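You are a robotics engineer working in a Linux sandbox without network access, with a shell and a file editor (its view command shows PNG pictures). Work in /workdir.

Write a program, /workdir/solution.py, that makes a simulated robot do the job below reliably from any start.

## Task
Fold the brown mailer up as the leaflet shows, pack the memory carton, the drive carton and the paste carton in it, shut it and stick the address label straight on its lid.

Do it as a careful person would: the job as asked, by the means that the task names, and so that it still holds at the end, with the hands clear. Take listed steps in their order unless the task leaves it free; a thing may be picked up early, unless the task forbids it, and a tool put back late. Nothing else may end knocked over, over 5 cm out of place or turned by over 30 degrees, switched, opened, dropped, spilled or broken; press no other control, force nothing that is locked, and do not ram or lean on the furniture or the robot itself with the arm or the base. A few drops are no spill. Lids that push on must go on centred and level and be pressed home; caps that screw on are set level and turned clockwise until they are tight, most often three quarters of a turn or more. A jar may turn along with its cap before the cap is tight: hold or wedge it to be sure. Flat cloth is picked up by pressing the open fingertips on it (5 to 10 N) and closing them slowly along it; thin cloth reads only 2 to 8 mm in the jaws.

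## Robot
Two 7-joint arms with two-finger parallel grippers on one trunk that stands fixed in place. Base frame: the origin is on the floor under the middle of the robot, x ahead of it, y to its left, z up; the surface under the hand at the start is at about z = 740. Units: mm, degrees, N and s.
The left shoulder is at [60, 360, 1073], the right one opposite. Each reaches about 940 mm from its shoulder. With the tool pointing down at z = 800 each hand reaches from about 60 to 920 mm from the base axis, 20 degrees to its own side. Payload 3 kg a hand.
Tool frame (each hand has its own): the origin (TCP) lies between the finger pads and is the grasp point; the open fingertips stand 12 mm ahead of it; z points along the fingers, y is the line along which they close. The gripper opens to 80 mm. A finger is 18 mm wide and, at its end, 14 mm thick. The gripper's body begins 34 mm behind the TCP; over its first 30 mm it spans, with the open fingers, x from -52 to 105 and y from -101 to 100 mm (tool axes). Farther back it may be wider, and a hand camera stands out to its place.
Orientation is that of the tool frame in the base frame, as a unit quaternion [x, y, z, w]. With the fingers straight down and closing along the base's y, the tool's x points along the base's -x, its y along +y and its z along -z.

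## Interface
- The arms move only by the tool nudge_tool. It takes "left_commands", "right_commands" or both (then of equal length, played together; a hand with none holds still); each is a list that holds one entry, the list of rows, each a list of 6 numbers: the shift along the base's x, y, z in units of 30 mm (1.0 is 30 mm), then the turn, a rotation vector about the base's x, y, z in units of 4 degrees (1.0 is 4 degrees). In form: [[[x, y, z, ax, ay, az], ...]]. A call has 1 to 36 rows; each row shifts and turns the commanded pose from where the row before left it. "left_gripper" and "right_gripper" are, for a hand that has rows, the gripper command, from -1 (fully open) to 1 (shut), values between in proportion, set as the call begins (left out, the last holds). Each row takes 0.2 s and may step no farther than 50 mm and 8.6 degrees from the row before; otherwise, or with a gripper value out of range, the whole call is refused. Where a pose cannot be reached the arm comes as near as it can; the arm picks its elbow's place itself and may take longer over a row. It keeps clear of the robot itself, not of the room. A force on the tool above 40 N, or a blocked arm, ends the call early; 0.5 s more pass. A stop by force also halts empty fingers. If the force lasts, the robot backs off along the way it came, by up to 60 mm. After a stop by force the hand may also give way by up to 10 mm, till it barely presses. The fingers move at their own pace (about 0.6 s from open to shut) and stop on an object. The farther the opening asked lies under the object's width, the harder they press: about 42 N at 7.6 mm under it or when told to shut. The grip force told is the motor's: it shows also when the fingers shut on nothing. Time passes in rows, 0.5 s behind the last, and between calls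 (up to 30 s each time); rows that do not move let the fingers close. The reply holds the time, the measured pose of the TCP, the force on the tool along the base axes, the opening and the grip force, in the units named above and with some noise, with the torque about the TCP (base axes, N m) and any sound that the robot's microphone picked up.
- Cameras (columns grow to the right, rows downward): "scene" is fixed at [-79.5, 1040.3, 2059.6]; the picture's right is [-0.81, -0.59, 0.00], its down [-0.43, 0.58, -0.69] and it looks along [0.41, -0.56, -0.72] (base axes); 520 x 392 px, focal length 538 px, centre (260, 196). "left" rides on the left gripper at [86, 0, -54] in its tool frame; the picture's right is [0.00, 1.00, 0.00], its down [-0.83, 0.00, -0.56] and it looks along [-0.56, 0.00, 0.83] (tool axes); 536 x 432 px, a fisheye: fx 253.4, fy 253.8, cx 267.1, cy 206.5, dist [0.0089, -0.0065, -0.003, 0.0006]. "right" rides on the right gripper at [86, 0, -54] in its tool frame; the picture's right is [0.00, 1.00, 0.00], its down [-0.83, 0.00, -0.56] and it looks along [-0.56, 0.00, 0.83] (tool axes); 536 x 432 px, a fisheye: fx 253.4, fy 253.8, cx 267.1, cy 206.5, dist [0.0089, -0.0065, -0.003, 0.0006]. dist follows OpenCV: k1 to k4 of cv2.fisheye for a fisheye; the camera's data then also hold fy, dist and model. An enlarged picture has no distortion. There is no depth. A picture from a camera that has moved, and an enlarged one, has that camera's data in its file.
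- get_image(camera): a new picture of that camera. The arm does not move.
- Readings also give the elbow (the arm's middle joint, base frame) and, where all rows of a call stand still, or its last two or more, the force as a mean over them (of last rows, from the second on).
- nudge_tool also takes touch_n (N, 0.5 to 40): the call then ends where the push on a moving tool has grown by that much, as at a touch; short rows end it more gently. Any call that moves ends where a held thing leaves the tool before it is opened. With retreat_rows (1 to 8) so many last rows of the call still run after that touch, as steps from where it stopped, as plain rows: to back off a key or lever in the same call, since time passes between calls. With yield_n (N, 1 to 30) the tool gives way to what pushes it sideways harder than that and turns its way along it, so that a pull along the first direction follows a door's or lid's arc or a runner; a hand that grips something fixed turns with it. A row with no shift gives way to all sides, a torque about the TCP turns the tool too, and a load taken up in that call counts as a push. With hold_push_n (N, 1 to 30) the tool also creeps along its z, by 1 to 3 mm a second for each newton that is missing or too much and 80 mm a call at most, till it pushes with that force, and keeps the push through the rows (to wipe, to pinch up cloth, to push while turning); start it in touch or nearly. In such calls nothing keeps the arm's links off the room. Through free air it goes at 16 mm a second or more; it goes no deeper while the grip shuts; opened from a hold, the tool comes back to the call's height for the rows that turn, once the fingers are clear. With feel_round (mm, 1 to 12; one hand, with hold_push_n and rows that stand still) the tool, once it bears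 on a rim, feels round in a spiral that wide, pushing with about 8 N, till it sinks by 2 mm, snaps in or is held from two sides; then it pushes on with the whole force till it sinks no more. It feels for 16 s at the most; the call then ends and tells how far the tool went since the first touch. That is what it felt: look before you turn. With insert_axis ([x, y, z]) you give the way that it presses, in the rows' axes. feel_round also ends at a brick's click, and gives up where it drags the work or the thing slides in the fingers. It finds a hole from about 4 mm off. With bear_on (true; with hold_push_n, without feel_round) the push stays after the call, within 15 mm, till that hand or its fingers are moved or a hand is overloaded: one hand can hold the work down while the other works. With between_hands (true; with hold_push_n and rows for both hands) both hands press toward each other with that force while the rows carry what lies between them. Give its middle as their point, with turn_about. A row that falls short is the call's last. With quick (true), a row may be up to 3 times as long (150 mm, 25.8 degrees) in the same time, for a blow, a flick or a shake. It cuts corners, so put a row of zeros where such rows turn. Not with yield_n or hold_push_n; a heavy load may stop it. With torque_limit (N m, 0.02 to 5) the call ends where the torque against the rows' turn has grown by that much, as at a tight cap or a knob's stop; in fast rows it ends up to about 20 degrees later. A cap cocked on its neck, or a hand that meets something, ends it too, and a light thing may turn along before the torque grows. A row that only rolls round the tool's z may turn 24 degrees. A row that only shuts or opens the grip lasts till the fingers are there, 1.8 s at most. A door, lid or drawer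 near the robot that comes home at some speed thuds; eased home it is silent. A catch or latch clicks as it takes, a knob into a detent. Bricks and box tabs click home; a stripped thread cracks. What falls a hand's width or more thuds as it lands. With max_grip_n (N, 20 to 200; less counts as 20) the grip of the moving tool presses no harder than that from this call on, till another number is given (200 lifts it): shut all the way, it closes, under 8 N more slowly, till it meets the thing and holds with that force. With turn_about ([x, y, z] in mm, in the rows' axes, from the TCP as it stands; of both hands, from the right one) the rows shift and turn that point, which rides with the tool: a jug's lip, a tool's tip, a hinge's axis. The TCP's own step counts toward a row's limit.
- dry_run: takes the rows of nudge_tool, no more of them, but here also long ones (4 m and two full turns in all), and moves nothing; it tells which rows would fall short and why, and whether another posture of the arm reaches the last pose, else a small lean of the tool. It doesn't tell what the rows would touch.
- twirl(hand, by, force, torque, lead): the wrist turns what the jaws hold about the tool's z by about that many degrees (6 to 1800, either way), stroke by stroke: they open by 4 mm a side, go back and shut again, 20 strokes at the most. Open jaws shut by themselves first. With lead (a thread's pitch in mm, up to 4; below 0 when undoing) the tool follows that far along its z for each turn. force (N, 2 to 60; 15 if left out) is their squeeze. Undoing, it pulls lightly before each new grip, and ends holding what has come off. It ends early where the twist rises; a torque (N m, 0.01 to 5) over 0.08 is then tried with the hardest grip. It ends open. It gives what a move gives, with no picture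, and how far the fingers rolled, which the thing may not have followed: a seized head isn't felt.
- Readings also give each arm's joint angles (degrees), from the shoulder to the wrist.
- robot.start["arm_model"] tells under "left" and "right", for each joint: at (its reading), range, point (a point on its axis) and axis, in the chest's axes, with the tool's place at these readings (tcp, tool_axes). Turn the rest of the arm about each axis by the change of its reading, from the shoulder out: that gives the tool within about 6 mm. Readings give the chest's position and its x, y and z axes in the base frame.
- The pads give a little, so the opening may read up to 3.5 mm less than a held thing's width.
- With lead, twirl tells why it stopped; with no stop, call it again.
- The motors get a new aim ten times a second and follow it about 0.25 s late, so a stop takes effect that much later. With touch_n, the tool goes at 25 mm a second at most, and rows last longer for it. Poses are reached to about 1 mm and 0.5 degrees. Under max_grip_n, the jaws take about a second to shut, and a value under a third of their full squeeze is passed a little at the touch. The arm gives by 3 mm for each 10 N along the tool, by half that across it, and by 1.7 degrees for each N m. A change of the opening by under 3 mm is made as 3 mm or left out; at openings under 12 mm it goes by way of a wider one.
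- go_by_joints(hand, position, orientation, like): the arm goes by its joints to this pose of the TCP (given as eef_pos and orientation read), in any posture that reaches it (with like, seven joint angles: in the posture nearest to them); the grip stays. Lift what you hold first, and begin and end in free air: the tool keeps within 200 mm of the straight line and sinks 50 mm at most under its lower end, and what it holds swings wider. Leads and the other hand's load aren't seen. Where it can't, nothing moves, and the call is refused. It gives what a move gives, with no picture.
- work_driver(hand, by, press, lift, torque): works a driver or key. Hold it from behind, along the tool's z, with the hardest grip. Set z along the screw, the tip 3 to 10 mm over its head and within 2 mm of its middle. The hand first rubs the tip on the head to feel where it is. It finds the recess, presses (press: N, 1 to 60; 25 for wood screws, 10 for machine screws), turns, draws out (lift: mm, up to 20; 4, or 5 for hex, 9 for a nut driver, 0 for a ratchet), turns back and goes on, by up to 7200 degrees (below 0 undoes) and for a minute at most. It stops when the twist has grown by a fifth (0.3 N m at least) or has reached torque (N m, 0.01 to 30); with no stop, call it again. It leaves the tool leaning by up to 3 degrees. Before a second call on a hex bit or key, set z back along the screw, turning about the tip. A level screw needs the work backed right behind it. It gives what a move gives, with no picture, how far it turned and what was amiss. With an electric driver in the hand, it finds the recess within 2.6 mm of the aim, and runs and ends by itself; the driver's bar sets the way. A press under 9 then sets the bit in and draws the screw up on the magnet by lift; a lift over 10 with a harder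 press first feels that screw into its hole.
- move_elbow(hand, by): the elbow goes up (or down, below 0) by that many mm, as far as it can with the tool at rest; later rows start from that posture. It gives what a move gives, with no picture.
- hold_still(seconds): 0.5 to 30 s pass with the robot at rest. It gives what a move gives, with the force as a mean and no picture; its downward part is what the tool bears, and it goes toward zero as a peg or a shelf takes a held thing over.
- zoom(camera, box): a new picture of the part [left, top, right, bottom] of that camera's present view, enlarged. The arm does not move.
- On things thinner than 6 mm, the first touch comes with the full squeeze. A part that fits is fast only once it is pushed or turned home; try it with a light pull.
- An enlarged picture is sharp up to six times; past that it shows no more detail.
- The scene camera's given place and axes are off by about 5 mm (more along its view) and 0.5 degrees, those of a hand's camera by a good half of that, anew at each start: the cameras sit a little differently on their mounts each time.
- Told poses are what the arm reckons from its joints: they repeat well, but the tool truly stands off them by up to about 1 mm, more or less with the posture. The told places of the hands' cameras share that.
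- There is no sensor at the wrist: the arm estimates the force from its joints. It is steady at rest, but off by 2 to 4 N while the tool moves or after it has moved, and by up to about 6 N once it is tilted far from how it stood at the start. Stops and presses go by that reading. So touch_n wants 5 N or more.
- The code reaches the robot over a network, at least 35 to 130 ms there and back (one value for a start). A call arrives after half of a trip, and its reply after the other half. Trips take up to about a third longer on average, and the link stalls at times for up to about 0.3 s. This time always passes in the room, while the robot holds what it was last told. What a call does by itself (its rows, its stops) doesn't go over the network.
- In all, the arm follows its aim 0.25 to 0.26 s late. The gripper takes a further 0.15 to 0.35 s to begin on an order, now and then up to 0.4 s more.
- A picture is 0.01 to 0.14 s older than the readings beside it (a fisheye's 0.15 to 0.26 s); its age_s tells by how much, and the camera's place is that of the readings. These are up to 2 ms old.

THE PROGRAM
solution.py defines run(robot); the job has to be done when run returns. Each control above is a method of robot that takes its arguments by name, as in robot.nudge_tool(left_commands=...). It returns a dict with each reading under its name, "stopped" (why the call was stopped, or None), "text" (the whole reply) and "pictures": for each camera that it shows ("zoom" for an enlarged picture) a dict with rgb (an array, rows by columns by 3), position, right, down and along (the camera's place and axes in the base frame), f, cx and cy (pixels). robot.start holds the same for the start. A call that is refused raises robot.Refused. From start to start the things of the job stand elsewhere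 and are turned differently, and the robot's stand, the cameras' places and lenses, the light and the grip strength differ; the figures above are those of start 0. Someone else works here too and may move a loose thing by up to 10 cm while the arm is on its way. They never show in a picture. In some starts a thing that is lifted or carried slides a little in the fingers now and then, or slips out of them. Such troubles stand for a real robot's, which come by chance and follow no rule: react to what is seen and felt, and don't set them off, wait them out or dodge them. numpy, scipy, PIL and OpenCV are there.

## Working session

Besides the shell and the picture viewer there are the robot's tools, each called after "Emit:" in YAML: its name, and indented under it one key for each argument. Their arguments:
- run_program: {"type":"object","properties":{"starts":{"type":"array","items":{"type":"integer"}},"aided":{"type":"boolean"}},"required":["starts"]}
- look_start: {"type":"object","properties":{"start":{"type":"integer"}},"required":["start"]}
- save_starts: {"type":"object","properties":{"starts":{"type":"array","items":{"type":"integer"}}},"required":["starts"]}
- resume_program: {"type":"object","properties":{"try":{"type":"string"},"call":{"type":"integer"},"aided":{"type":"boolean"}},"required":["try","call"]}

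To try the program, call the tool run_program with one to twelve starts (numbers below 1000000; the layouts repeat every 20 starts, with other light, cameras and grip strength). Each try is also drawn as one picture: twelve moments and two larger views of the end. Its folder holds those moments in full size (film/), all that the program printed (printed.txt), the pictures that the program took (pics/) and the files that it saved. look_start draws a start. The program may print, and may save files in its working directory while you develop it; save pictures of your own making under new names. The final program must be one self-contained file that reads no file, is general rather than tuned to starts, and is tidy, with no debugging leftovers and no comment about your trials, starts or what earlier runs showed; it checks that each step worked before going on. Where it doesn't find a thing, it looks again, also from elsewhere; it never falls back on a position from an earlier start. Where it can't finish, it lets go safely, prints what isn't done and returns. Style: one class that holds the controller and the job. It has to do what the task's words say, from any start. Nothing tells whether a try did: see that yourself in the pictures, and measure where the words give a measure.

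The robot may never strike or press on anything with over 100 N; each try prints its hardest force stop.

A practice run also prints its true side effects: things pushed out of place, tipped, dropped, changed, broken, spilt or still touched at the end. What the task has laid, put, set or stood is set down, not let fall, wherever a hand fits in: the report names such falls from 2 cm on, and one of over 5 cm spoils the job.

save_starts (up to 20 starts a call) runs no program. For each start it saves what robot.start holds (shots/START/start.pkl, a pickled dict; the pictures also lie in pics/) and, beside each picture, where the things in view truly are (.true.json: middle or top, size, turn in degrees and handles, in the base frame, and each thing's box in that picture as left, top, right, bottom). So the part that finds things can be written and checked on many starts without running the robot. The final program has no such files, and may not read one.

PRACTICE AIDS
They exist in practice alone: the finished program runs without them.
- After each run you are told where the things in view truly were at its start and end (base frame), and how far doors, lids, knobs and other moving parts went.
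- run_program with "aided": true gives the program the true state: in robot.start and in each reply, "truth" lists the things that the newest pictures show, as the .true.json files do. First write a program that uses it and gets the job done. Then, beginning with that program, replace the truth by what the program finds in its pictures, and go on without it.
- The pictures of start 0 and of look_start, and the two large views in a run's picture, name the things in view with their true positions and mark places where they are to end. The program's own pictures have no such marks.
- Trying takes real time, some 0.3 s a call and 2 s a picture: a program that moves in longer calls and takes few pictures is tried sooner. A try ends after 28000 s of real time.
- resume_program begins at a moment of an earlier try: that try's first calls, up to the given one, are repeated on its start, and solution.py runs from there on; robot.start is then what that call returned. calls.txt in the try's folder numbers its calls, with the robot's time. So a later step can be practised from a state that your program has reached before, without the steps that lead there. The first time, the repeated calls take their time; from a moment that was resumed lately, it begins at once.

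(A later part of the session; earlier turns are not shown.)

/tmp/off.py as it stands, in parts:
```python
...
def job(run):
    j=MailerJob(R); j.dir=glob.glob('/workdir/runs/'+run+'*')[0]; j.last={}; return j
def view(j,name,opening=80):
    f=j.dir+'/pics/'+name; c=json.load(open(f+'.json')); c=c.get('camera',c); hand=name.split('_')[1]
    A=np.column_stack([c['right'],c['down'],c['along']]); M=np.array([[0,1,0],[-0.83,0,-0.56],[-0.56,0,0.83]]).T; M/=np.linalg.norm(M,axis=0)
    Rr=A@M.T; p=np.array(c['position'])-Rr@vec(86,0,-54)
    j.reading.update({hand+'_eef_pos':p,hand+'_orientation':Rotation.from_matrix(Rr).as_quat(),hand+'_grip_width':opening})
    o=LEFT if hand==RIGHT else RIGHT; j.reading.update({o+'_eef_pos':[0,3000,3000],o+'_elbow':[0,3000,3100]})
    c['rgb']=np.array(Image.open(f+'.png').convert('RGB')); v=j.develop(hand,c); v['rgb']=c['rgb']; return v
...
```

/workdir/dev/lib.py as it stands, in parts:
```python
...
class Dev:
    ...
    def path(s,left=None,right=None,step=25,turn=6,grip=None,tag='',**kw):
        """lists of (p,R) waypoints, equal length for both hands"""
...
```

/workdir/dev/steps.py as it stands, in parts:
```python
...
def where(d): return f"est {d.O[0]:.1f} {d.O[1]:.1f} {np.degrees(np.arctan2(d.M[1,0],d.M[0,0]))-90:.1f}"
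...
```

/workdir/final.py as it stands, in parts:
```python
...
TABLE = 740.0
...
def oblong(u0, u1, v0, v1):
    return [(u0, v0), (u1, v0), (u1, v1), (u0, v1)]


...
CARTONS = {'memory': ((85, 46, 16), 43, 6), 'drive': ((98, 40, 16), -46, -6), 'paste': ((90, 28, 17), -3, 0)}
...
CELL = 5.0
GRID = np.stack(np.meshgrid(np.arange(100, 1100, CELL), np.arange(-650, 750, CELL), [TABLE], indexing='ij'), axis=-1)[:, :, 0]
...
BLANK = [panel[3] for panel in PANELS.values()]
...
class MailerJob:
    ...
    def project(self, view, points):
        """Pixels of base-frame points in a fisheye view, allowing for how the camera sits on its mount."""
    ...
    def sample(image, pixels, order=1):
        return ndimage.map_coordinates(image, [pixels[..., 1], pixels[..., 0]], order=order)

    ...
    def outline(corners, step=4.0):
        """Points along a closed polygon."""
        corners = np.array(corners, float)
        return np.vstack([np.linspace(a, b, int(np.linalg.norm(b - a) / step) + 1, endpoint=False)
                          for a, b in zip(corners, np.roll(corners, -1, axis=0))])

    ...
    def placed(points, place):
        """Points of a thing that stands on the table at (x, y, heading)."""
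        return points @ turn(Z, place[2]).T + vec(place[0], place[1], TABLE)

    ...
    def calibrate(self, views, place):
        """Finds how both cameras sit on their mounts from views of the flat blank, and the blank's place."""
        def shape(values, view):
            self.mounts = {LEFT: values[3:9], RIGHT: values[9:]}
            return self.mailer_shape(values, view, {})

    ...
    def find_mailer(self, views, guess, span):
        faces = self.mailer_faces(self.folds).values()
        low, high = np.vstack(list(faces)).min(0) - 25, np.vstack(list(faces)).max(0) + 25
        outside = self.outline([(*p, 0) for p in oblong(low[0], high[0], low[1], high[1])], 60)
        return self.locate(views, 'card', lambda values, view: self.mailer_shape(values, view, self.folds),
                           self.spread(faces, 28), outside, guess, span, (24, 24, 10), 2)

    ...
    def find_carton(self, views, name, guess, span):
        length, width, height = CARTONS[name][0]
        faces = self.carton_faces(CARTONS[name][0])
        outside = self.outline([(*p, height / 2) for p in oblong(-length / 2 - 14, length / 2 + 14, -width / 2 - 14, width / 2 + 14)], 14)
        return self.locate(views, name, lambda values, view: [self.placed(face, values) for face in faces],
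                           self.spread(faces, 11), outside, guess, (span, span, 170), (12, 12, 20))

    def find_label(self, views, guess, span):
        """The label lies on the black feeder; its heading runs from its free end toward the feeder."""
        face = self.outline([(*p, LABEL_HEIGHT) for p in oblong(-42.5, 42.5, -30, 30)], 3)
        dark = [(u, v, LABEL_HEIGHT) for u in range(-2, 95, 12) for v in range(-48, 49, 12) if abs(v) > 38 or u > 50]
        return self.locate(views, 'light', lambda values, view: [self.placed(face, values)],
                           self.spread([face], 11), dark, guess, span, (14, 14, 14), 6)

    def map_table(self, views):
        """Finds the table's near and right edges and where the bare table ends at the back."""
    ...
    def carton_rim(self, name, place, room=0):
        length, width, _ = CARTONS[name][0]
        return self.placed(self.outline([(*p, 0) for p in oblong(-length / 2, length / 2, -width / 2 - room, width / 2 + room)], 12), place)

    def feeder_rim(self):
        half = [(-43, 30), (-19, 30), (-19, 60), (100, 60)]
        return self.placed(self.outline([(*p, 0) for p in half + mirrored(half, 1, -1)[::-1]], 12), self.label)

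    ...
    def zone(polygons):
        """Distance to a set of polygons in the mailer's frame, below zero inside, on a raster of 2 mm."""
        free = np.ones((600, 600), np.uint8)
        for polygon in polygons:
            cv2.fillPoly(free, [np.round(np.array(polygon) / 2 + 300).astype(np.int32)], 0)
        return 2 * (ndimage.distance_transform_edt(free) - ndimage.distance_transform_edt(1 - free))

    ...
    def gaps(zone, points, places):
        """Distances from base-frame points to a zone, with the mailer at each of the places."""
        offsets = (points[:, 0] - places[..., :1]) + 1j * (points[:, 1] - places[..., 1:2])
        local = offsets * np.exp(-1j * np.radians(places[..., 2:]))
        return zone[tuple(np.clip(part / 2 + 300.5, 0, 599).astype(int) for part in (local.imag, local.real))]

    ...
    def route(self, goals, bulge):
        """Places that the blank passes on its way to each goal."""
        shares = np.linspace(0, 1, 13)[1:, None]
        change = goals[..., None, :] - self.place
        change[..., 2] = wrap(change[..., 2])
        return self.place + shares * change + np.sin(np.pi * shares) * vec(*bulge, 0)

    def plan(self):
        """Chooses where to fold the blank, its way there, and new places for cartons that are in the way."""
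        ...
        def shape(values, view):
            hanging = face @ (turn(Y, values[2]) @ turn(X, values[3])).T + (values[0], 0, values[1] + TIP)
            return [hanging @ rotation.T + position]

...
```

View /tmp/o.png

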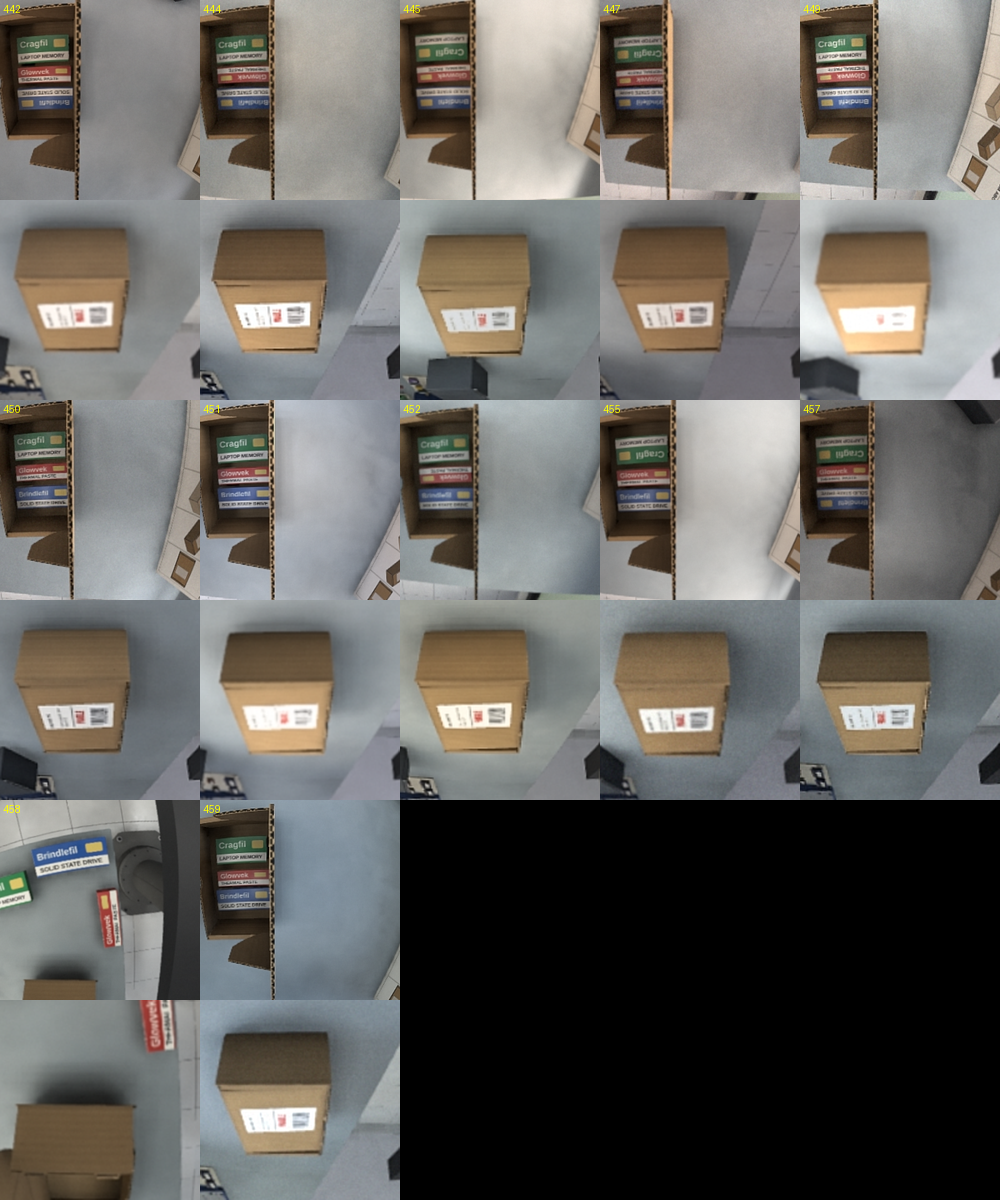

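View /workdir/runs/102_start458/film.png

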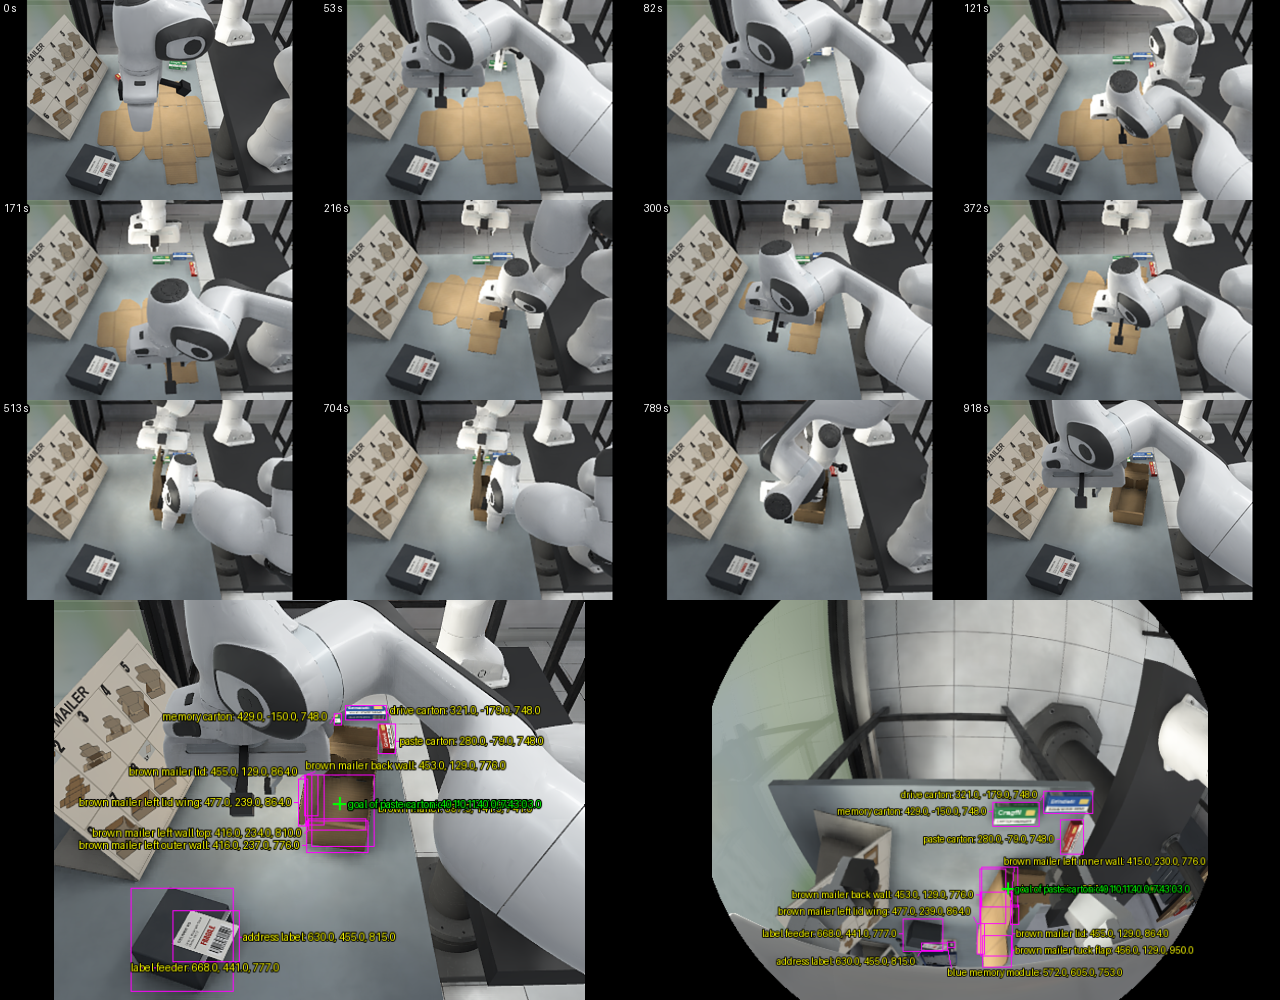

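```bash
cd /workdir; grep -h PLAN runs/096_start218/log.txt runs/082_start178/log.txt | cut -c1-400; cat > /tmp/pl.py <<'EOF'
exec(open('/tmp/off.py').read())
np.set_printoptions(precision=0, suppress=True, linewidth=200)
def survey(run):
    j=job(run)
    N=sorted(f.split('/')[-1][:-4] for f in glob.glob(j.dir+'/pics/*.png') if '/000' not in f)[:6]
    views=[view(j,n) for n in N]
    place,score=j.find_mailer(views[:2],(500,50,0),(260,330,175))
    j.place,agree=j.calibrate(views,place)
    j.label,score=j.find_label(views[0::2],(620,j.place[1]+300,0),(280,300,60))
    for name in CARTONS:
        j.cartons[name],sc=j.find_carton(views[1::2],name,(540,j.place[1]-230,0),330)
    j.map_table(views)
    return j
def state(j): return {k:getattr(j,k) for k in ('place','label','cartons','near_edge','right_edge','back')}
def one(run):
    j=survey(run); pickle.dump(state(j),open(f'/tmp/sv_{run}.pkl','wb'))
    r,parks=j.plan()
    return f"{run} {j.place} -> {r[-1]} near {j.near_edge:.0f} right {j.right_edge:.0f} {parks}"
if __name__=='__main__':
    from multiprocessing import Pool
    for l in Pool(6).map(one,sorted(d.split('/')[-1] for a in sys.argv[1:] for d in glob.glob('/workdir/runs/'+a+'*'))): print(l)
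EOF
nproc; time python /tmp/pl.py 102 097 099
```

```text
[17] t24 PLAN [387.4 242.2   2. ] -> [410. 100.  -5.] {'memory': array([ 460., -180.,    0.]), 'drive': array([ 570., -130.,    0.]), 'paste': array([ 310., -150.,  120.])} 21.416955676980542 261.16974515815696 -208.96013625719854
2
097_start304 [518. 129.  -4.] -> [480.  40.  -0.] near 359 right -309 {'memory': array([ 430., -260.,  150.])}
097_start307 [535. 128.   3.] -> [500. 150.   0.] near 410 right -260 {'drive': array([770., -80., 120.])}
097_start310 [411.  52.  18.] -> [440.  10.   0.] near 261 right -308 {'memory': array([ 360., -260.,  150.])}
097_start311 [428.  92.  11.] -> [490.  40.   0.] near 312 right -311 {}
097_start312 [426. 104.   2.] -> [480.  70.  -0.] near 309 right -260 {'drive': array([ 620., -140.,    0.])}
097_start315 [480.  70.  -2.] -> [470.  20.  -0.] near 310 right -308 {'memory': array([ 390., -250.,  120.]), 'paste': array([ 540., -280.,    0.])}
097_start318 [389. 242.   2.] -> [400. 100.  -5.] near 262 right -211 {'memory': array([ 450., -180.,    0.]), 'drive': array([ 560., -130.,    0.]), 'paste': array([ 300., -120.,   90.])}
097_start319 [567.  57. -14.] -> [480.  70.  -5.] near 360 right -360 {}
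097_start320 [460. 102.   4.] -> [460.  20.   0.] near 310 right -258 {'memory': array([ 360., -200.,   90.]), 'paste': array([ 770., -170.,    0.])}
097_start325 [458.   1.  23.] -> [410. -10.   0.] near 262 right -310 {'memory': array([ 550., -280.,    0.]), 'drive': array([ 660., -280.,    0.]), 'paste': array([ 330., -270.,  150.])}
099_start401 [388. 141.  -3.] -> [450.  70.  -5.] near 259 right -259 {'paste': array([ 540., -210.,   30.])}
099_start402 [509.  29. -12.] -> [470.  10.  -5.] near 310 right -359 {}
099_start403 [383.  80. -29.] -> [420. -10.   5.] near 261 right -308 {'memory': array([ 540., -280.,    0.]), 'drive': array([ 330., -260.,  150.]), 'paste': array([ 590., -200.,  150.])}
099_start406 [477. -10.  22.] -> [480.  30.   5.] near 361 right -358 {}
099_start408 [ 342. -110.   -1.] -> [ 410. -100.    5.] near 262 right -411 {'memory': array([ 680., -250.,   90.]), 'drive': array([ 540., -360.,  150.])}
099_start409 [430. 127.  28.] -> [430.  40.   0.] near 261 right -258 {'memory': array([ 330., -190.,  120.]), 'drive': array([ 540., -230.,    0.]), 'paste': array([ 660., -160.,   60.])}
099_start413 [570. -68. 130.] -> [480. -30.  -5.] near 311 right -360 {'memory': array([ 380., -290.,  150.])}
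099_start414 [452.  35.   8.] -> [480. -30.  -0.] near 362 right -308 {'drive': array([ 390., -250.,   90.])}
099_start416 [464.  50.  11.] -> [490.  50.   5.] near 362 right -262 {}
099_start417 [496. -38.  12.] -> [440. -30.   5.] near 312 right -410 {}
099_start420 [460. 103.   4.] -> [460.  20.   0.] near 310 right -258 {'memory': array([ 360., -200.,   90.]), 'paste': array([ 730., -110.,   30.])}
099_start425 [457.   1.  23.] -> [410.   0.  -0.] near 259 right -308 {'memory': array([ 310., -230.,  120.]), 'drive': array([ 490., -280.,    0.]), 'paste': array([ 630., -210.,   60.])}
102_start442 [508.  29. -12.] -> [470.  10.  -5.] near 309 right -359 {}
102_start444 [518. 128.  -4.] -> [480.  40.  -0.] near 359 right -311 {'memory': array([ 430., -260.,  150.])}
102_start445 [457.   1.  23.] -> [410. -20.  -0.] near 259 right -310 {'memory': array([ 550., -280.,    0.]), 'drive': array([ 660., -280.,    0.]), 'paste': array([ 320., -270.,  150.])}
102_start447 [535. 128.   3.] -> [500. 150.  -0.] near 409 right -260 {'drive': array([760., -80., 120.])}
102_start449 [431. 128.  28.] -> [430.  40.  -0.] near 262 right -260 {'memory': array([ 330., -190.,  120.]), 'drive': array([ 540., -230.,    0.]), 'paste': array([ 660., -160.,   60.])}
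102_start450 [410.  52.  18.] -> [440.  40.  -0.] near 260 right -310 {'memory': array([ 360., -230.,  150.])}
102_start451 [427.  92.  10.] -> [490.  40.   0.] near 311 right -308 {}
102_start452 [426. 105.   2.] -> [460.  80.  -5.] near 308 right -259 {'drive': array([ 580., -150.,    0.])}
102_start455 [481.  72.  -2.] -> [470.  30.   0.] near 309 right -309 {'memory': array([ 400., -250.,  120.]), 'paste': array([ 520., -260.,   30.])}
102_start457 [494. -39.  12.] -> [440. -30.   5.] near 310 right -407 {}
102_start458 [388. 242.   2.] -> [400. 210.  -0.] near 261 right -209 {'paste': array([ 450., -110.,   90.])}
102_start459 [567.  59. -14.] -> [490.  70.   5.] near 358 right -359 {}
real	3m44.997s
user	6m44.696s
sys	0m38.672s
```

```bash
cd /workdir; cat > /tmp/pl2.py <<'EOF'
exec(open('/tmp/off.py').read())
import cv2
np.set_printoptions(precision=0, suppress=True, linewidth=200)
def load(run):
    j=MailerJob(R); j.__dict__.update(pickle.load(open(f'/tmp/sv_{run}.pkl','rb'))); return j
def draw(j,route=None,parks={}):
    im=np.full((900,800,3),255,np.uint8)
    P=lambda p:(np.column_stack([600-p[:,1],1000-p[:,0]])*1.0).astype(np.int32)
    for p in P(j.back): cv2.circle(im,tuple(map(int,p)),2,(0,0,0),-1)
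    cv2.line(im,(0,int(1000-j.near_edge)),(1000,int(1000-j.near_edge)),(0,0,0)); cv2.line(im,(int(600-j.right_edge),0),(int(600-j.right_edge),1000),(0,0,0))
    for poly in BLANK:
        q=np.array([(*c,0) for c in poly],float)
        cv2.polylines(im,[P(j.placed(q,j.place))],True,(200,160,100))
        if route is not None: cv2.polylines(im,[P(j.placed(q,route[-1]))],True,(200,0,0))
    cv2.polylines(im,[P(j.feeder_rim())],True,(0,0,0))
    for n,p in j.cartons.items(): cv2.polylines(im,[P(j.carton_rim(n,p))],True,(0,160,0))
    for n,p in parks.items(): cv2.polylines(im,[P(j.carton_rim(n,p))],True,(0,0,255))
    return im
EOF
sed -i 's/np.full((900,800,3)/np.full((800,1000,3)/' /tmp/pl2.py; cat > /tmp/p3.py <<'EOF'
exec(open('/tmp/pl2.py').read())
ims=[]
for run in ('097_start318','102_start458'):
    j=load(run); r,p=j.plan(); ims.append(draw(j,r,p)[100:])
Image.fromarray(np.hstack(ims)).resize((1500,525),Image.LANCZOS).save('/tmp/o.png')
EOF
python /tmp/p3.py; python - <<'EOF'
from PIL import Image
import glob
N=sorted(f for f in glob.glob('/workdir/runs/102_start458/pics/*.png') if '/000' not in f)[:6]
o=Image.new('RGB',(1608,864))
for i,f in enumerate(N): o.paste(Image.open(f).convert('RGB'),((i//2)*536,(i%2)*432))
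o.save('/tmp/o2.png')
EOF
```

```text
(no output)
```

View /tmp/o.png

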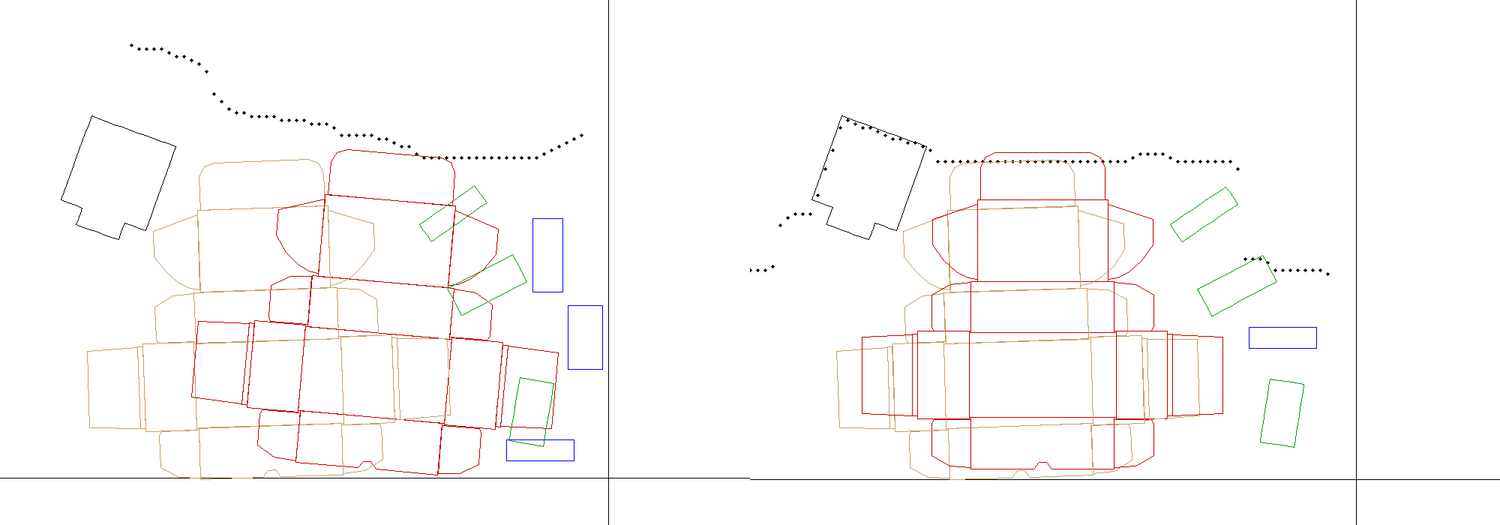

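View /tmp/o2.png

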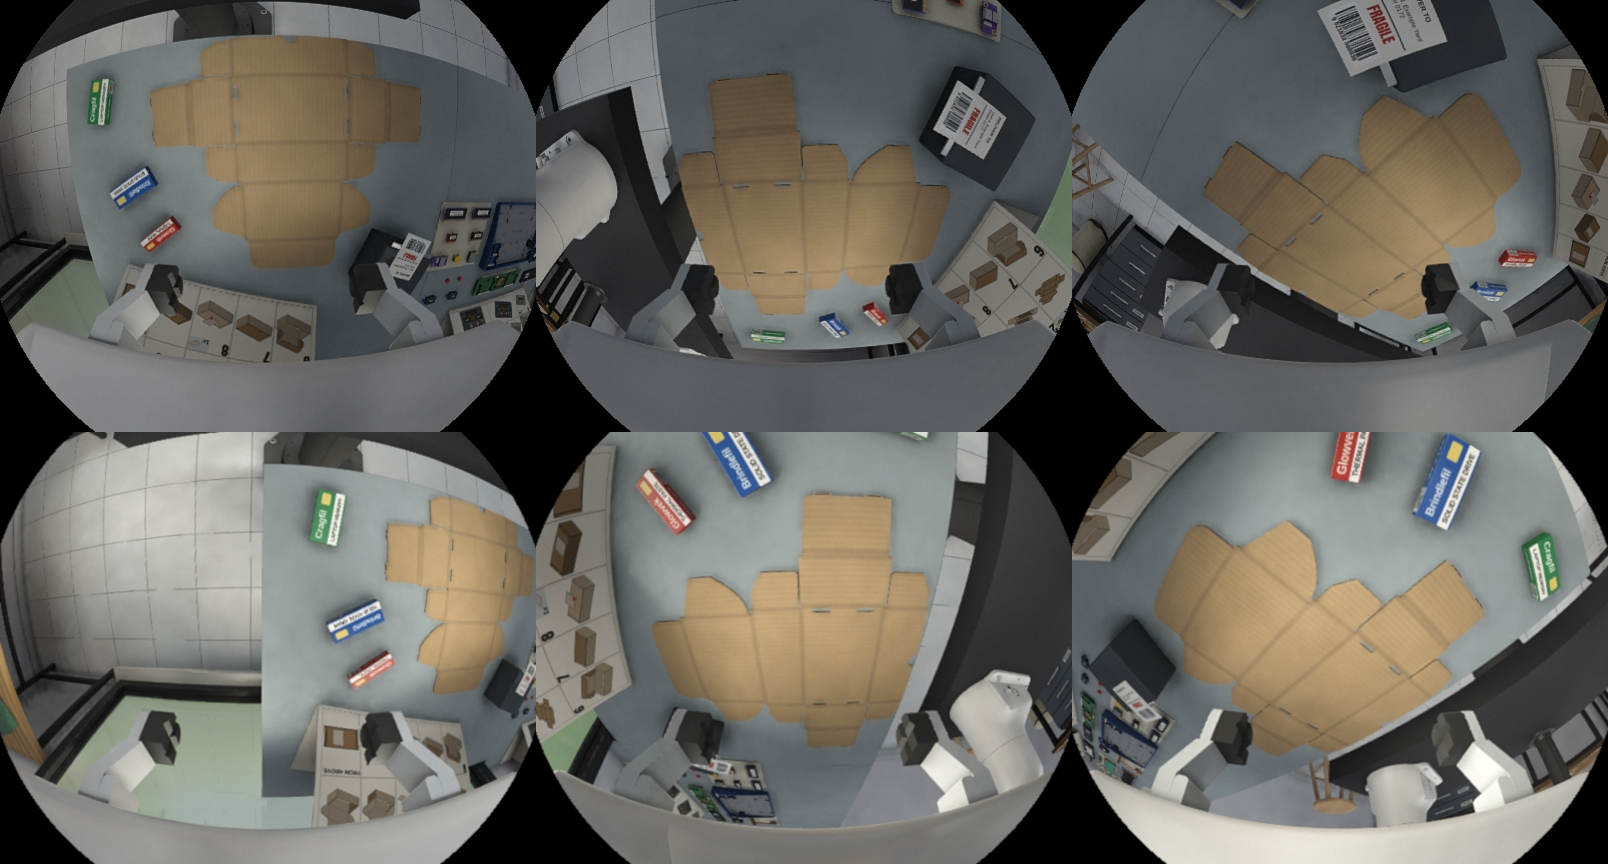

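```bash
cd /workdir; cat > /tmp/p4.py <<'EOF'
exec(open('/tmp/off.py').read())
import cv2, os
def prep(run):
    f=f'/tmp/vw_{run}.pkl'
    if os.path.exists(f): 
        j=job(run); st,views=pickle.load(open(f,'rb')); j.__dict__.update(st); return j,views
    j=job(run); j.__dict__.update(pickle.load(open(f'/tmp/sv_{run}.pkl','rb')))
    N=sorted(f.split('/')[-1][:-4] for f in glob.glob(j.dir+'/pics/*.png') if '/000' not in f)[:6]
    views=[view(j,n) for n in N]; j.place,_=j.calibrate(views,j.place)
    st={k:getattr(j,k) for k in ('place','label','cartons','near_edge','right_edge','back','mounts')}
    pickle.dump((st,views),open(f,'wb')); return j,views
if __name__=='__main__':
    j,views=prep(sys.argv[1]); self=j
    ring = self.placed(self.outline([(*p, 0) for p in oblong(-100, 270, -200, 200)], 10), self.place)
    o=np.zeros((864,1608,3),np.uint8)
    for i,view in enumerate(views):
        logs = cv2.GaussianBlur(view['logs'], (0, 0), 1.2)
        slope = np.hypot(*(cv2.Sobel(logs, cv2.CV_32F, 1 - k, k) / 8 for k in (0, 1))).max(2)
        smooth = (slope < 0.015) & (view['seen'] > 0) & (view['card'] < 0.3)
        patches, _ = ndimage.label(ndimage.binary_opening(smooth, iterations=2))
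        hits = np.bincount(self.sample(patches, self.project(view, ring), 0), minlength=patches.max() + 1)
        hits[0] = 0
        bare = ndimage.binary_dilation((hits >= 4)[patches], iterations=3)
        im=view['rgb'].astype(float)*0.8; im[bare,1]+=70; im[smooth&~bare,2]+=70; im[view['seen']==0,0]+=60
        o[(i%2)*432:(i%2+1)*432,(i//2)*536:(i//2+1)*536]=np.clip(im,0,255)
    Image.fromarray(o).save('/tmp/o.png')
EOF
python /tmp/p4.py 102_start458
```

```text
(no output)
```

View /tmp/o.png

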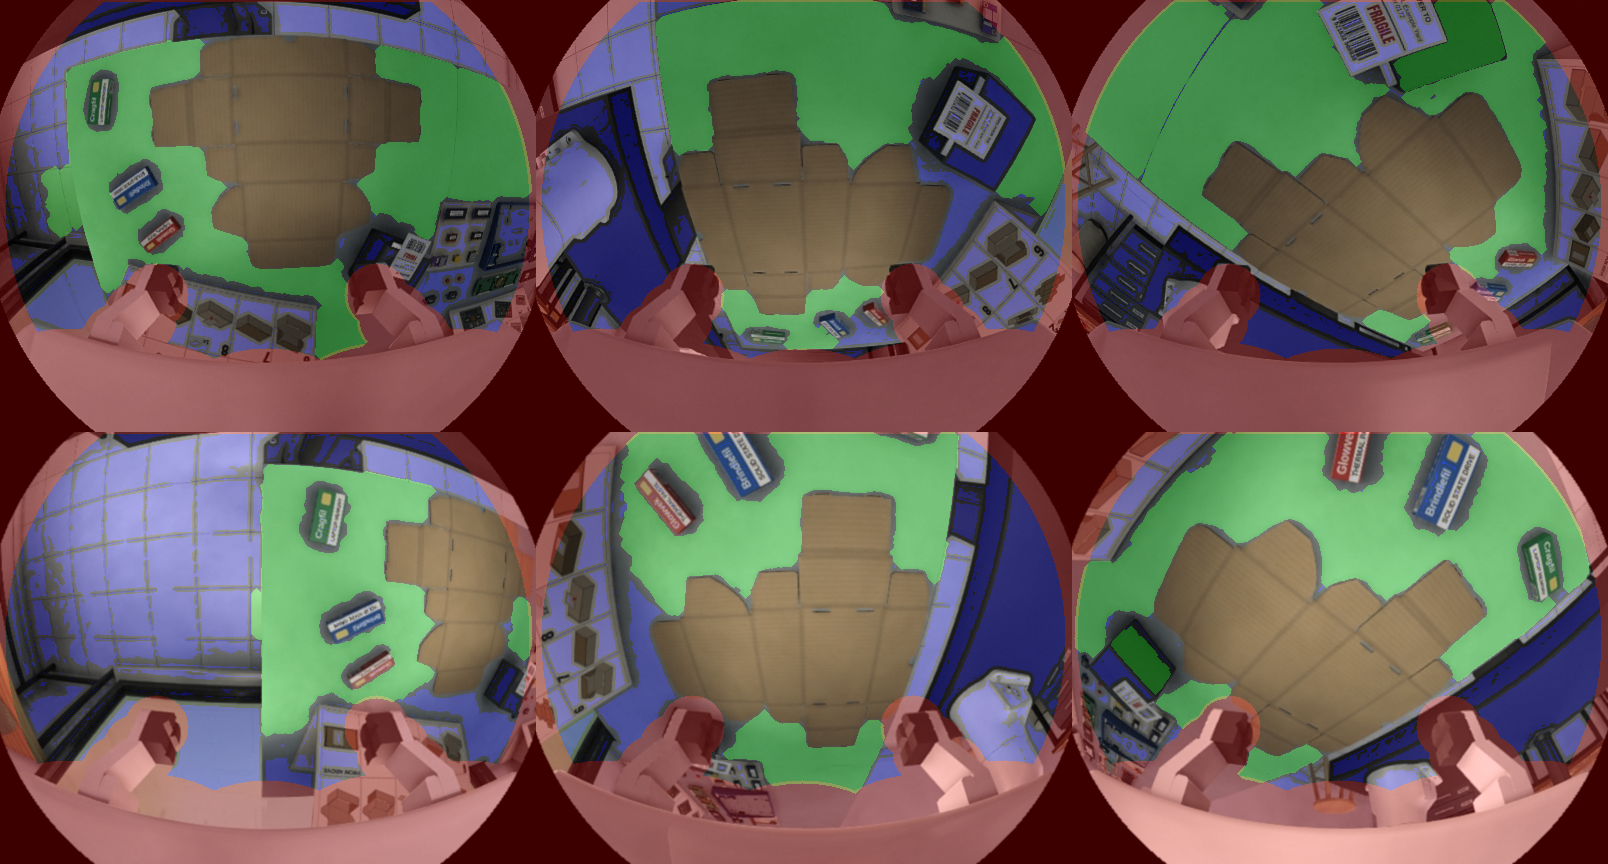

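```bash
cd /workdir; cat > /tmp/p5.py <<'EOF'
exec(open('/tmp/p4.py').read().split("if __name__")[0])
def maps(run):
    j,views=prep(run); self=j; out=[]
    ring = self.placed(self.outline([(*p, 0) for p in oblong(-100, 270, -200, 200)], 10), self.place)
    top=np.zeros((*GRID.shape[:2],3)); tw=np.zeros(GRID.shape[:2])
    for view in views:
        logs = cv2.GaussianBlur(view['logs'], (0, 0), 1.2)
        slope = np.hypot(*(cv2.Sobel(logs, cv2.CV_32F, 1 - k, k) / 8 for k in (0, 1))).max(2)
        smooth = (slope < 0.015) & (view['seen'] > 0) & (view['card'] < 0.3)
        patches, _ = ndimage.label(ndimage.binary_opening(smooth, iterations=2))
        hits = np.bincount(self.sample(patches, self.project(view, ring), 0), minlength=patches.max() + 1)
        hits[0] = 0
        bare = ndimage.binary_dilation((hits >= 4)[patches], iterations=3)
        pixels = self.project(view, GRID)
        d=np.linalg.norm(GRID-view['at'],axis=-1); seen=self.sample(view['seen'], pixels, 0)
        out.append((seen, self.sample(bare, pixels, 0), self.sample(ndimage.binary_dilation(patches>0,iterations=3), pixels, 0), d, view['at'][2]-TABLE))
        w=seen/d**6; top+=w[...,None]*np.stack([self.sample(view['rgb'][...,k].astype(float),pixels) for k in range(3)],-1); tw+=w
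    pickle.dump((out,(top/np.maximum(tw,1e-30)[...,None]).astype(np.uint8)),open(f'/tmp/mp_{run}.pkl','wb'))
    os.remove(f'/tmp/vw_{run}.pkl')
if __name__=='__main__':
    from multiprocessing import Pool
    Pool(2).map(maps,sorted(d.split('/')[-1] for a in sys.argv[1:] for d in glob.glob('/workdir/runs/'+a+'*')))
EOF
time python /tmp/p5.py 097 099 102
cat > /tmp/p6.py <<'EOF'
exec(open('/tmp/pl2.py').read())
def back(self,votes):
    bare = ndimage.binary_opening(votes > 0, iterations=2)
    things = np.vstack([self.carton_rim(name, place) for name, place in self.cartons.items()] + [self.placed(self.rims['floor'], self.place)])
    things = np.vstack([things, self.feeder_rim(), *(self.placed(rim, self.place) for rim in self.rims.values())])
    bare[tuple(np.clip((things - GRID[0, 0])[:, :2] // CELL, 0, np.subtract(bare.shape, 1)).astype(int).T)] = True
    ends = ndimage.grey_closing(np.where(bare, GRID[..., 0], 0).max(0), 30)
    return np.column_stack([ends, GRID[0, :, 1:]])[(ends > things[:, 0].mean()) & (GRID[0, :, 1] > self.right_edge + 35)][::2]
old=lambda M:sum(s*(3.0*b-2) for s,b,p,d,h in M)
new=lambda M:sum(s*(2.0*b+1.0*p-2)/d**3 for s,b,p,d,h in M)
RUNS=sorted((f[8:-4] for f in glob.glob('/tmp/mp_*.pkl')),key=lambda r:(int(r[-3:])%20,r))
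if __name__=='__main__':
    T=[]
    for run in RUNS:
        j=load(run); M,top=pickle.load(open(f'/tmp/mp_{run}.pkl','rb'))
        im=np.ascontiguousarray(np.clip(top*(150/np.median(top[40:120,100:180])),0,255).astype(np.uint8))
        for rule,c in ((old,(255,0,0)),(new,(0,255,0))):
            for p in back(j,rule(M)): im[min(int((p[0]-100)/5)+(c[1]>0),199),int((p[1]+650)/5):int((p[1]+650)/5)+2]=c
        im=np.ascontiguousarray(im[::-1,::-1][10:150,30:220]); im=cv2.resize(im,None,fx=1.4,fy=1.4,interpolation=cv2.INTER_NEAREST); cv2.putText(im,run[-3:],(2,12),0,0.45,(255,255,0)); T.append(im)
    while len(T)%6: T.append(T[0]*0)
    Image.fromarray(np.vstack([np.hstack(T[i:i+6]) for i in range(0,len(T),6)])).save('/tmp/o.png')
EOF
python /tmp/p6.py
```

```text
real	0m34.873s
user	1m1.742s
sys	0m2.280s
```

View /tmp/o.png

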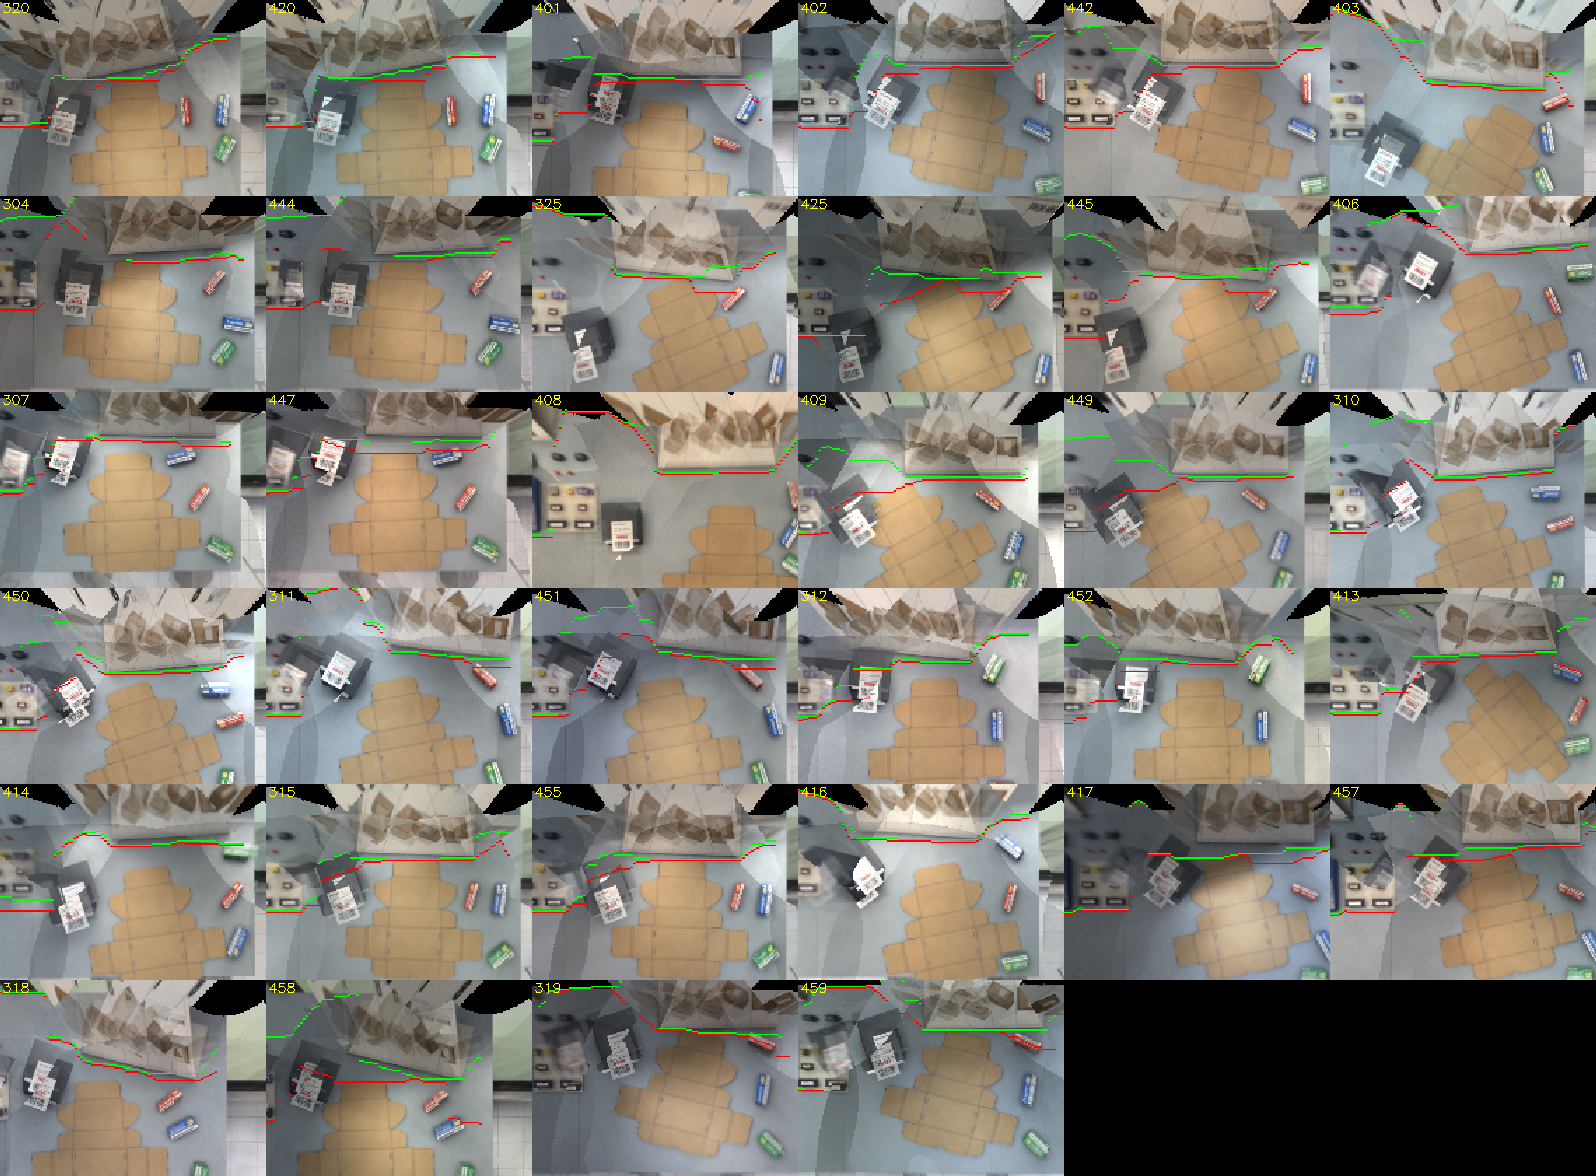

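```bash
cd /workdir; cat > /tmp/p7.py <<'EOF'
exec(open('/tmp/p6.py').read().split("if __name__")[0])
def back2(self,votes):
    bare = ndimage.binary_opening(votes > 0, iterations=2) | (GRID[..., 0] < self.place[0])
    bare |= (self.gaps(self.zone(BLANK), GRID.reshape(-1, 3), self.place) < 3).reshape(bare.shape)
    for place in self.cartons.values():
        bare |= np.linalg.norm(GRID[..., :2] - place[:2], axis=-1) < 45
    blocked = ndimage.binary_opening(~bare, np.ones((12, 1)))
    ends = ndimage.grey_closing(np.where(blocked, GRID[..., 0], GRID[-1, 0, 0]).min(0) - CELL, 30)
    return np.column_stack([ends, GRID[0, :, 1:]])[GRID[0, :, 1] > self.right_edge + 35][::2]
if __name__=='__main__':
    T=[]
    for run in RUNS:
        j=load(run); M,top=pickle.load(open(f'/tmp/mp_{run}.pkl','rb'))
        im=np.ascontiguousarray(np.clip(top*(150/np.median(top[40:120,100:180])),0,255).astype(np.uint8))
        for B,c in ((back(j,old(M)),(255,0,0)),(back2(j,new(M)),(0,255,0))):
            for p in B: im[min(int((p[0]-100)/5)+(c[1]>0),199),int((p[1]+650)/5):int((p[1]+650)/5)+2]=c
        im=np.ascontiguousarray(im[::-1,::-1][10:150,30:220]); im=cv2.resize(im,None,fx=1.4,fy=1.4,interpolation=cv2.INTER_NEAREST); cv2.putText(im,run[-3:],(2,12),0,0.45,(255,255,0)); T.append(im)
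    while len(T)%6: T.append(T[0]*0)
    Image.fromarray(np.vstack([np.hstack(T[i:i+6]) for i in range(0,len(T),6)])).save('/tmp/o.png')
EOF
python /tmp/p7.py
```

```text
(no output)
```

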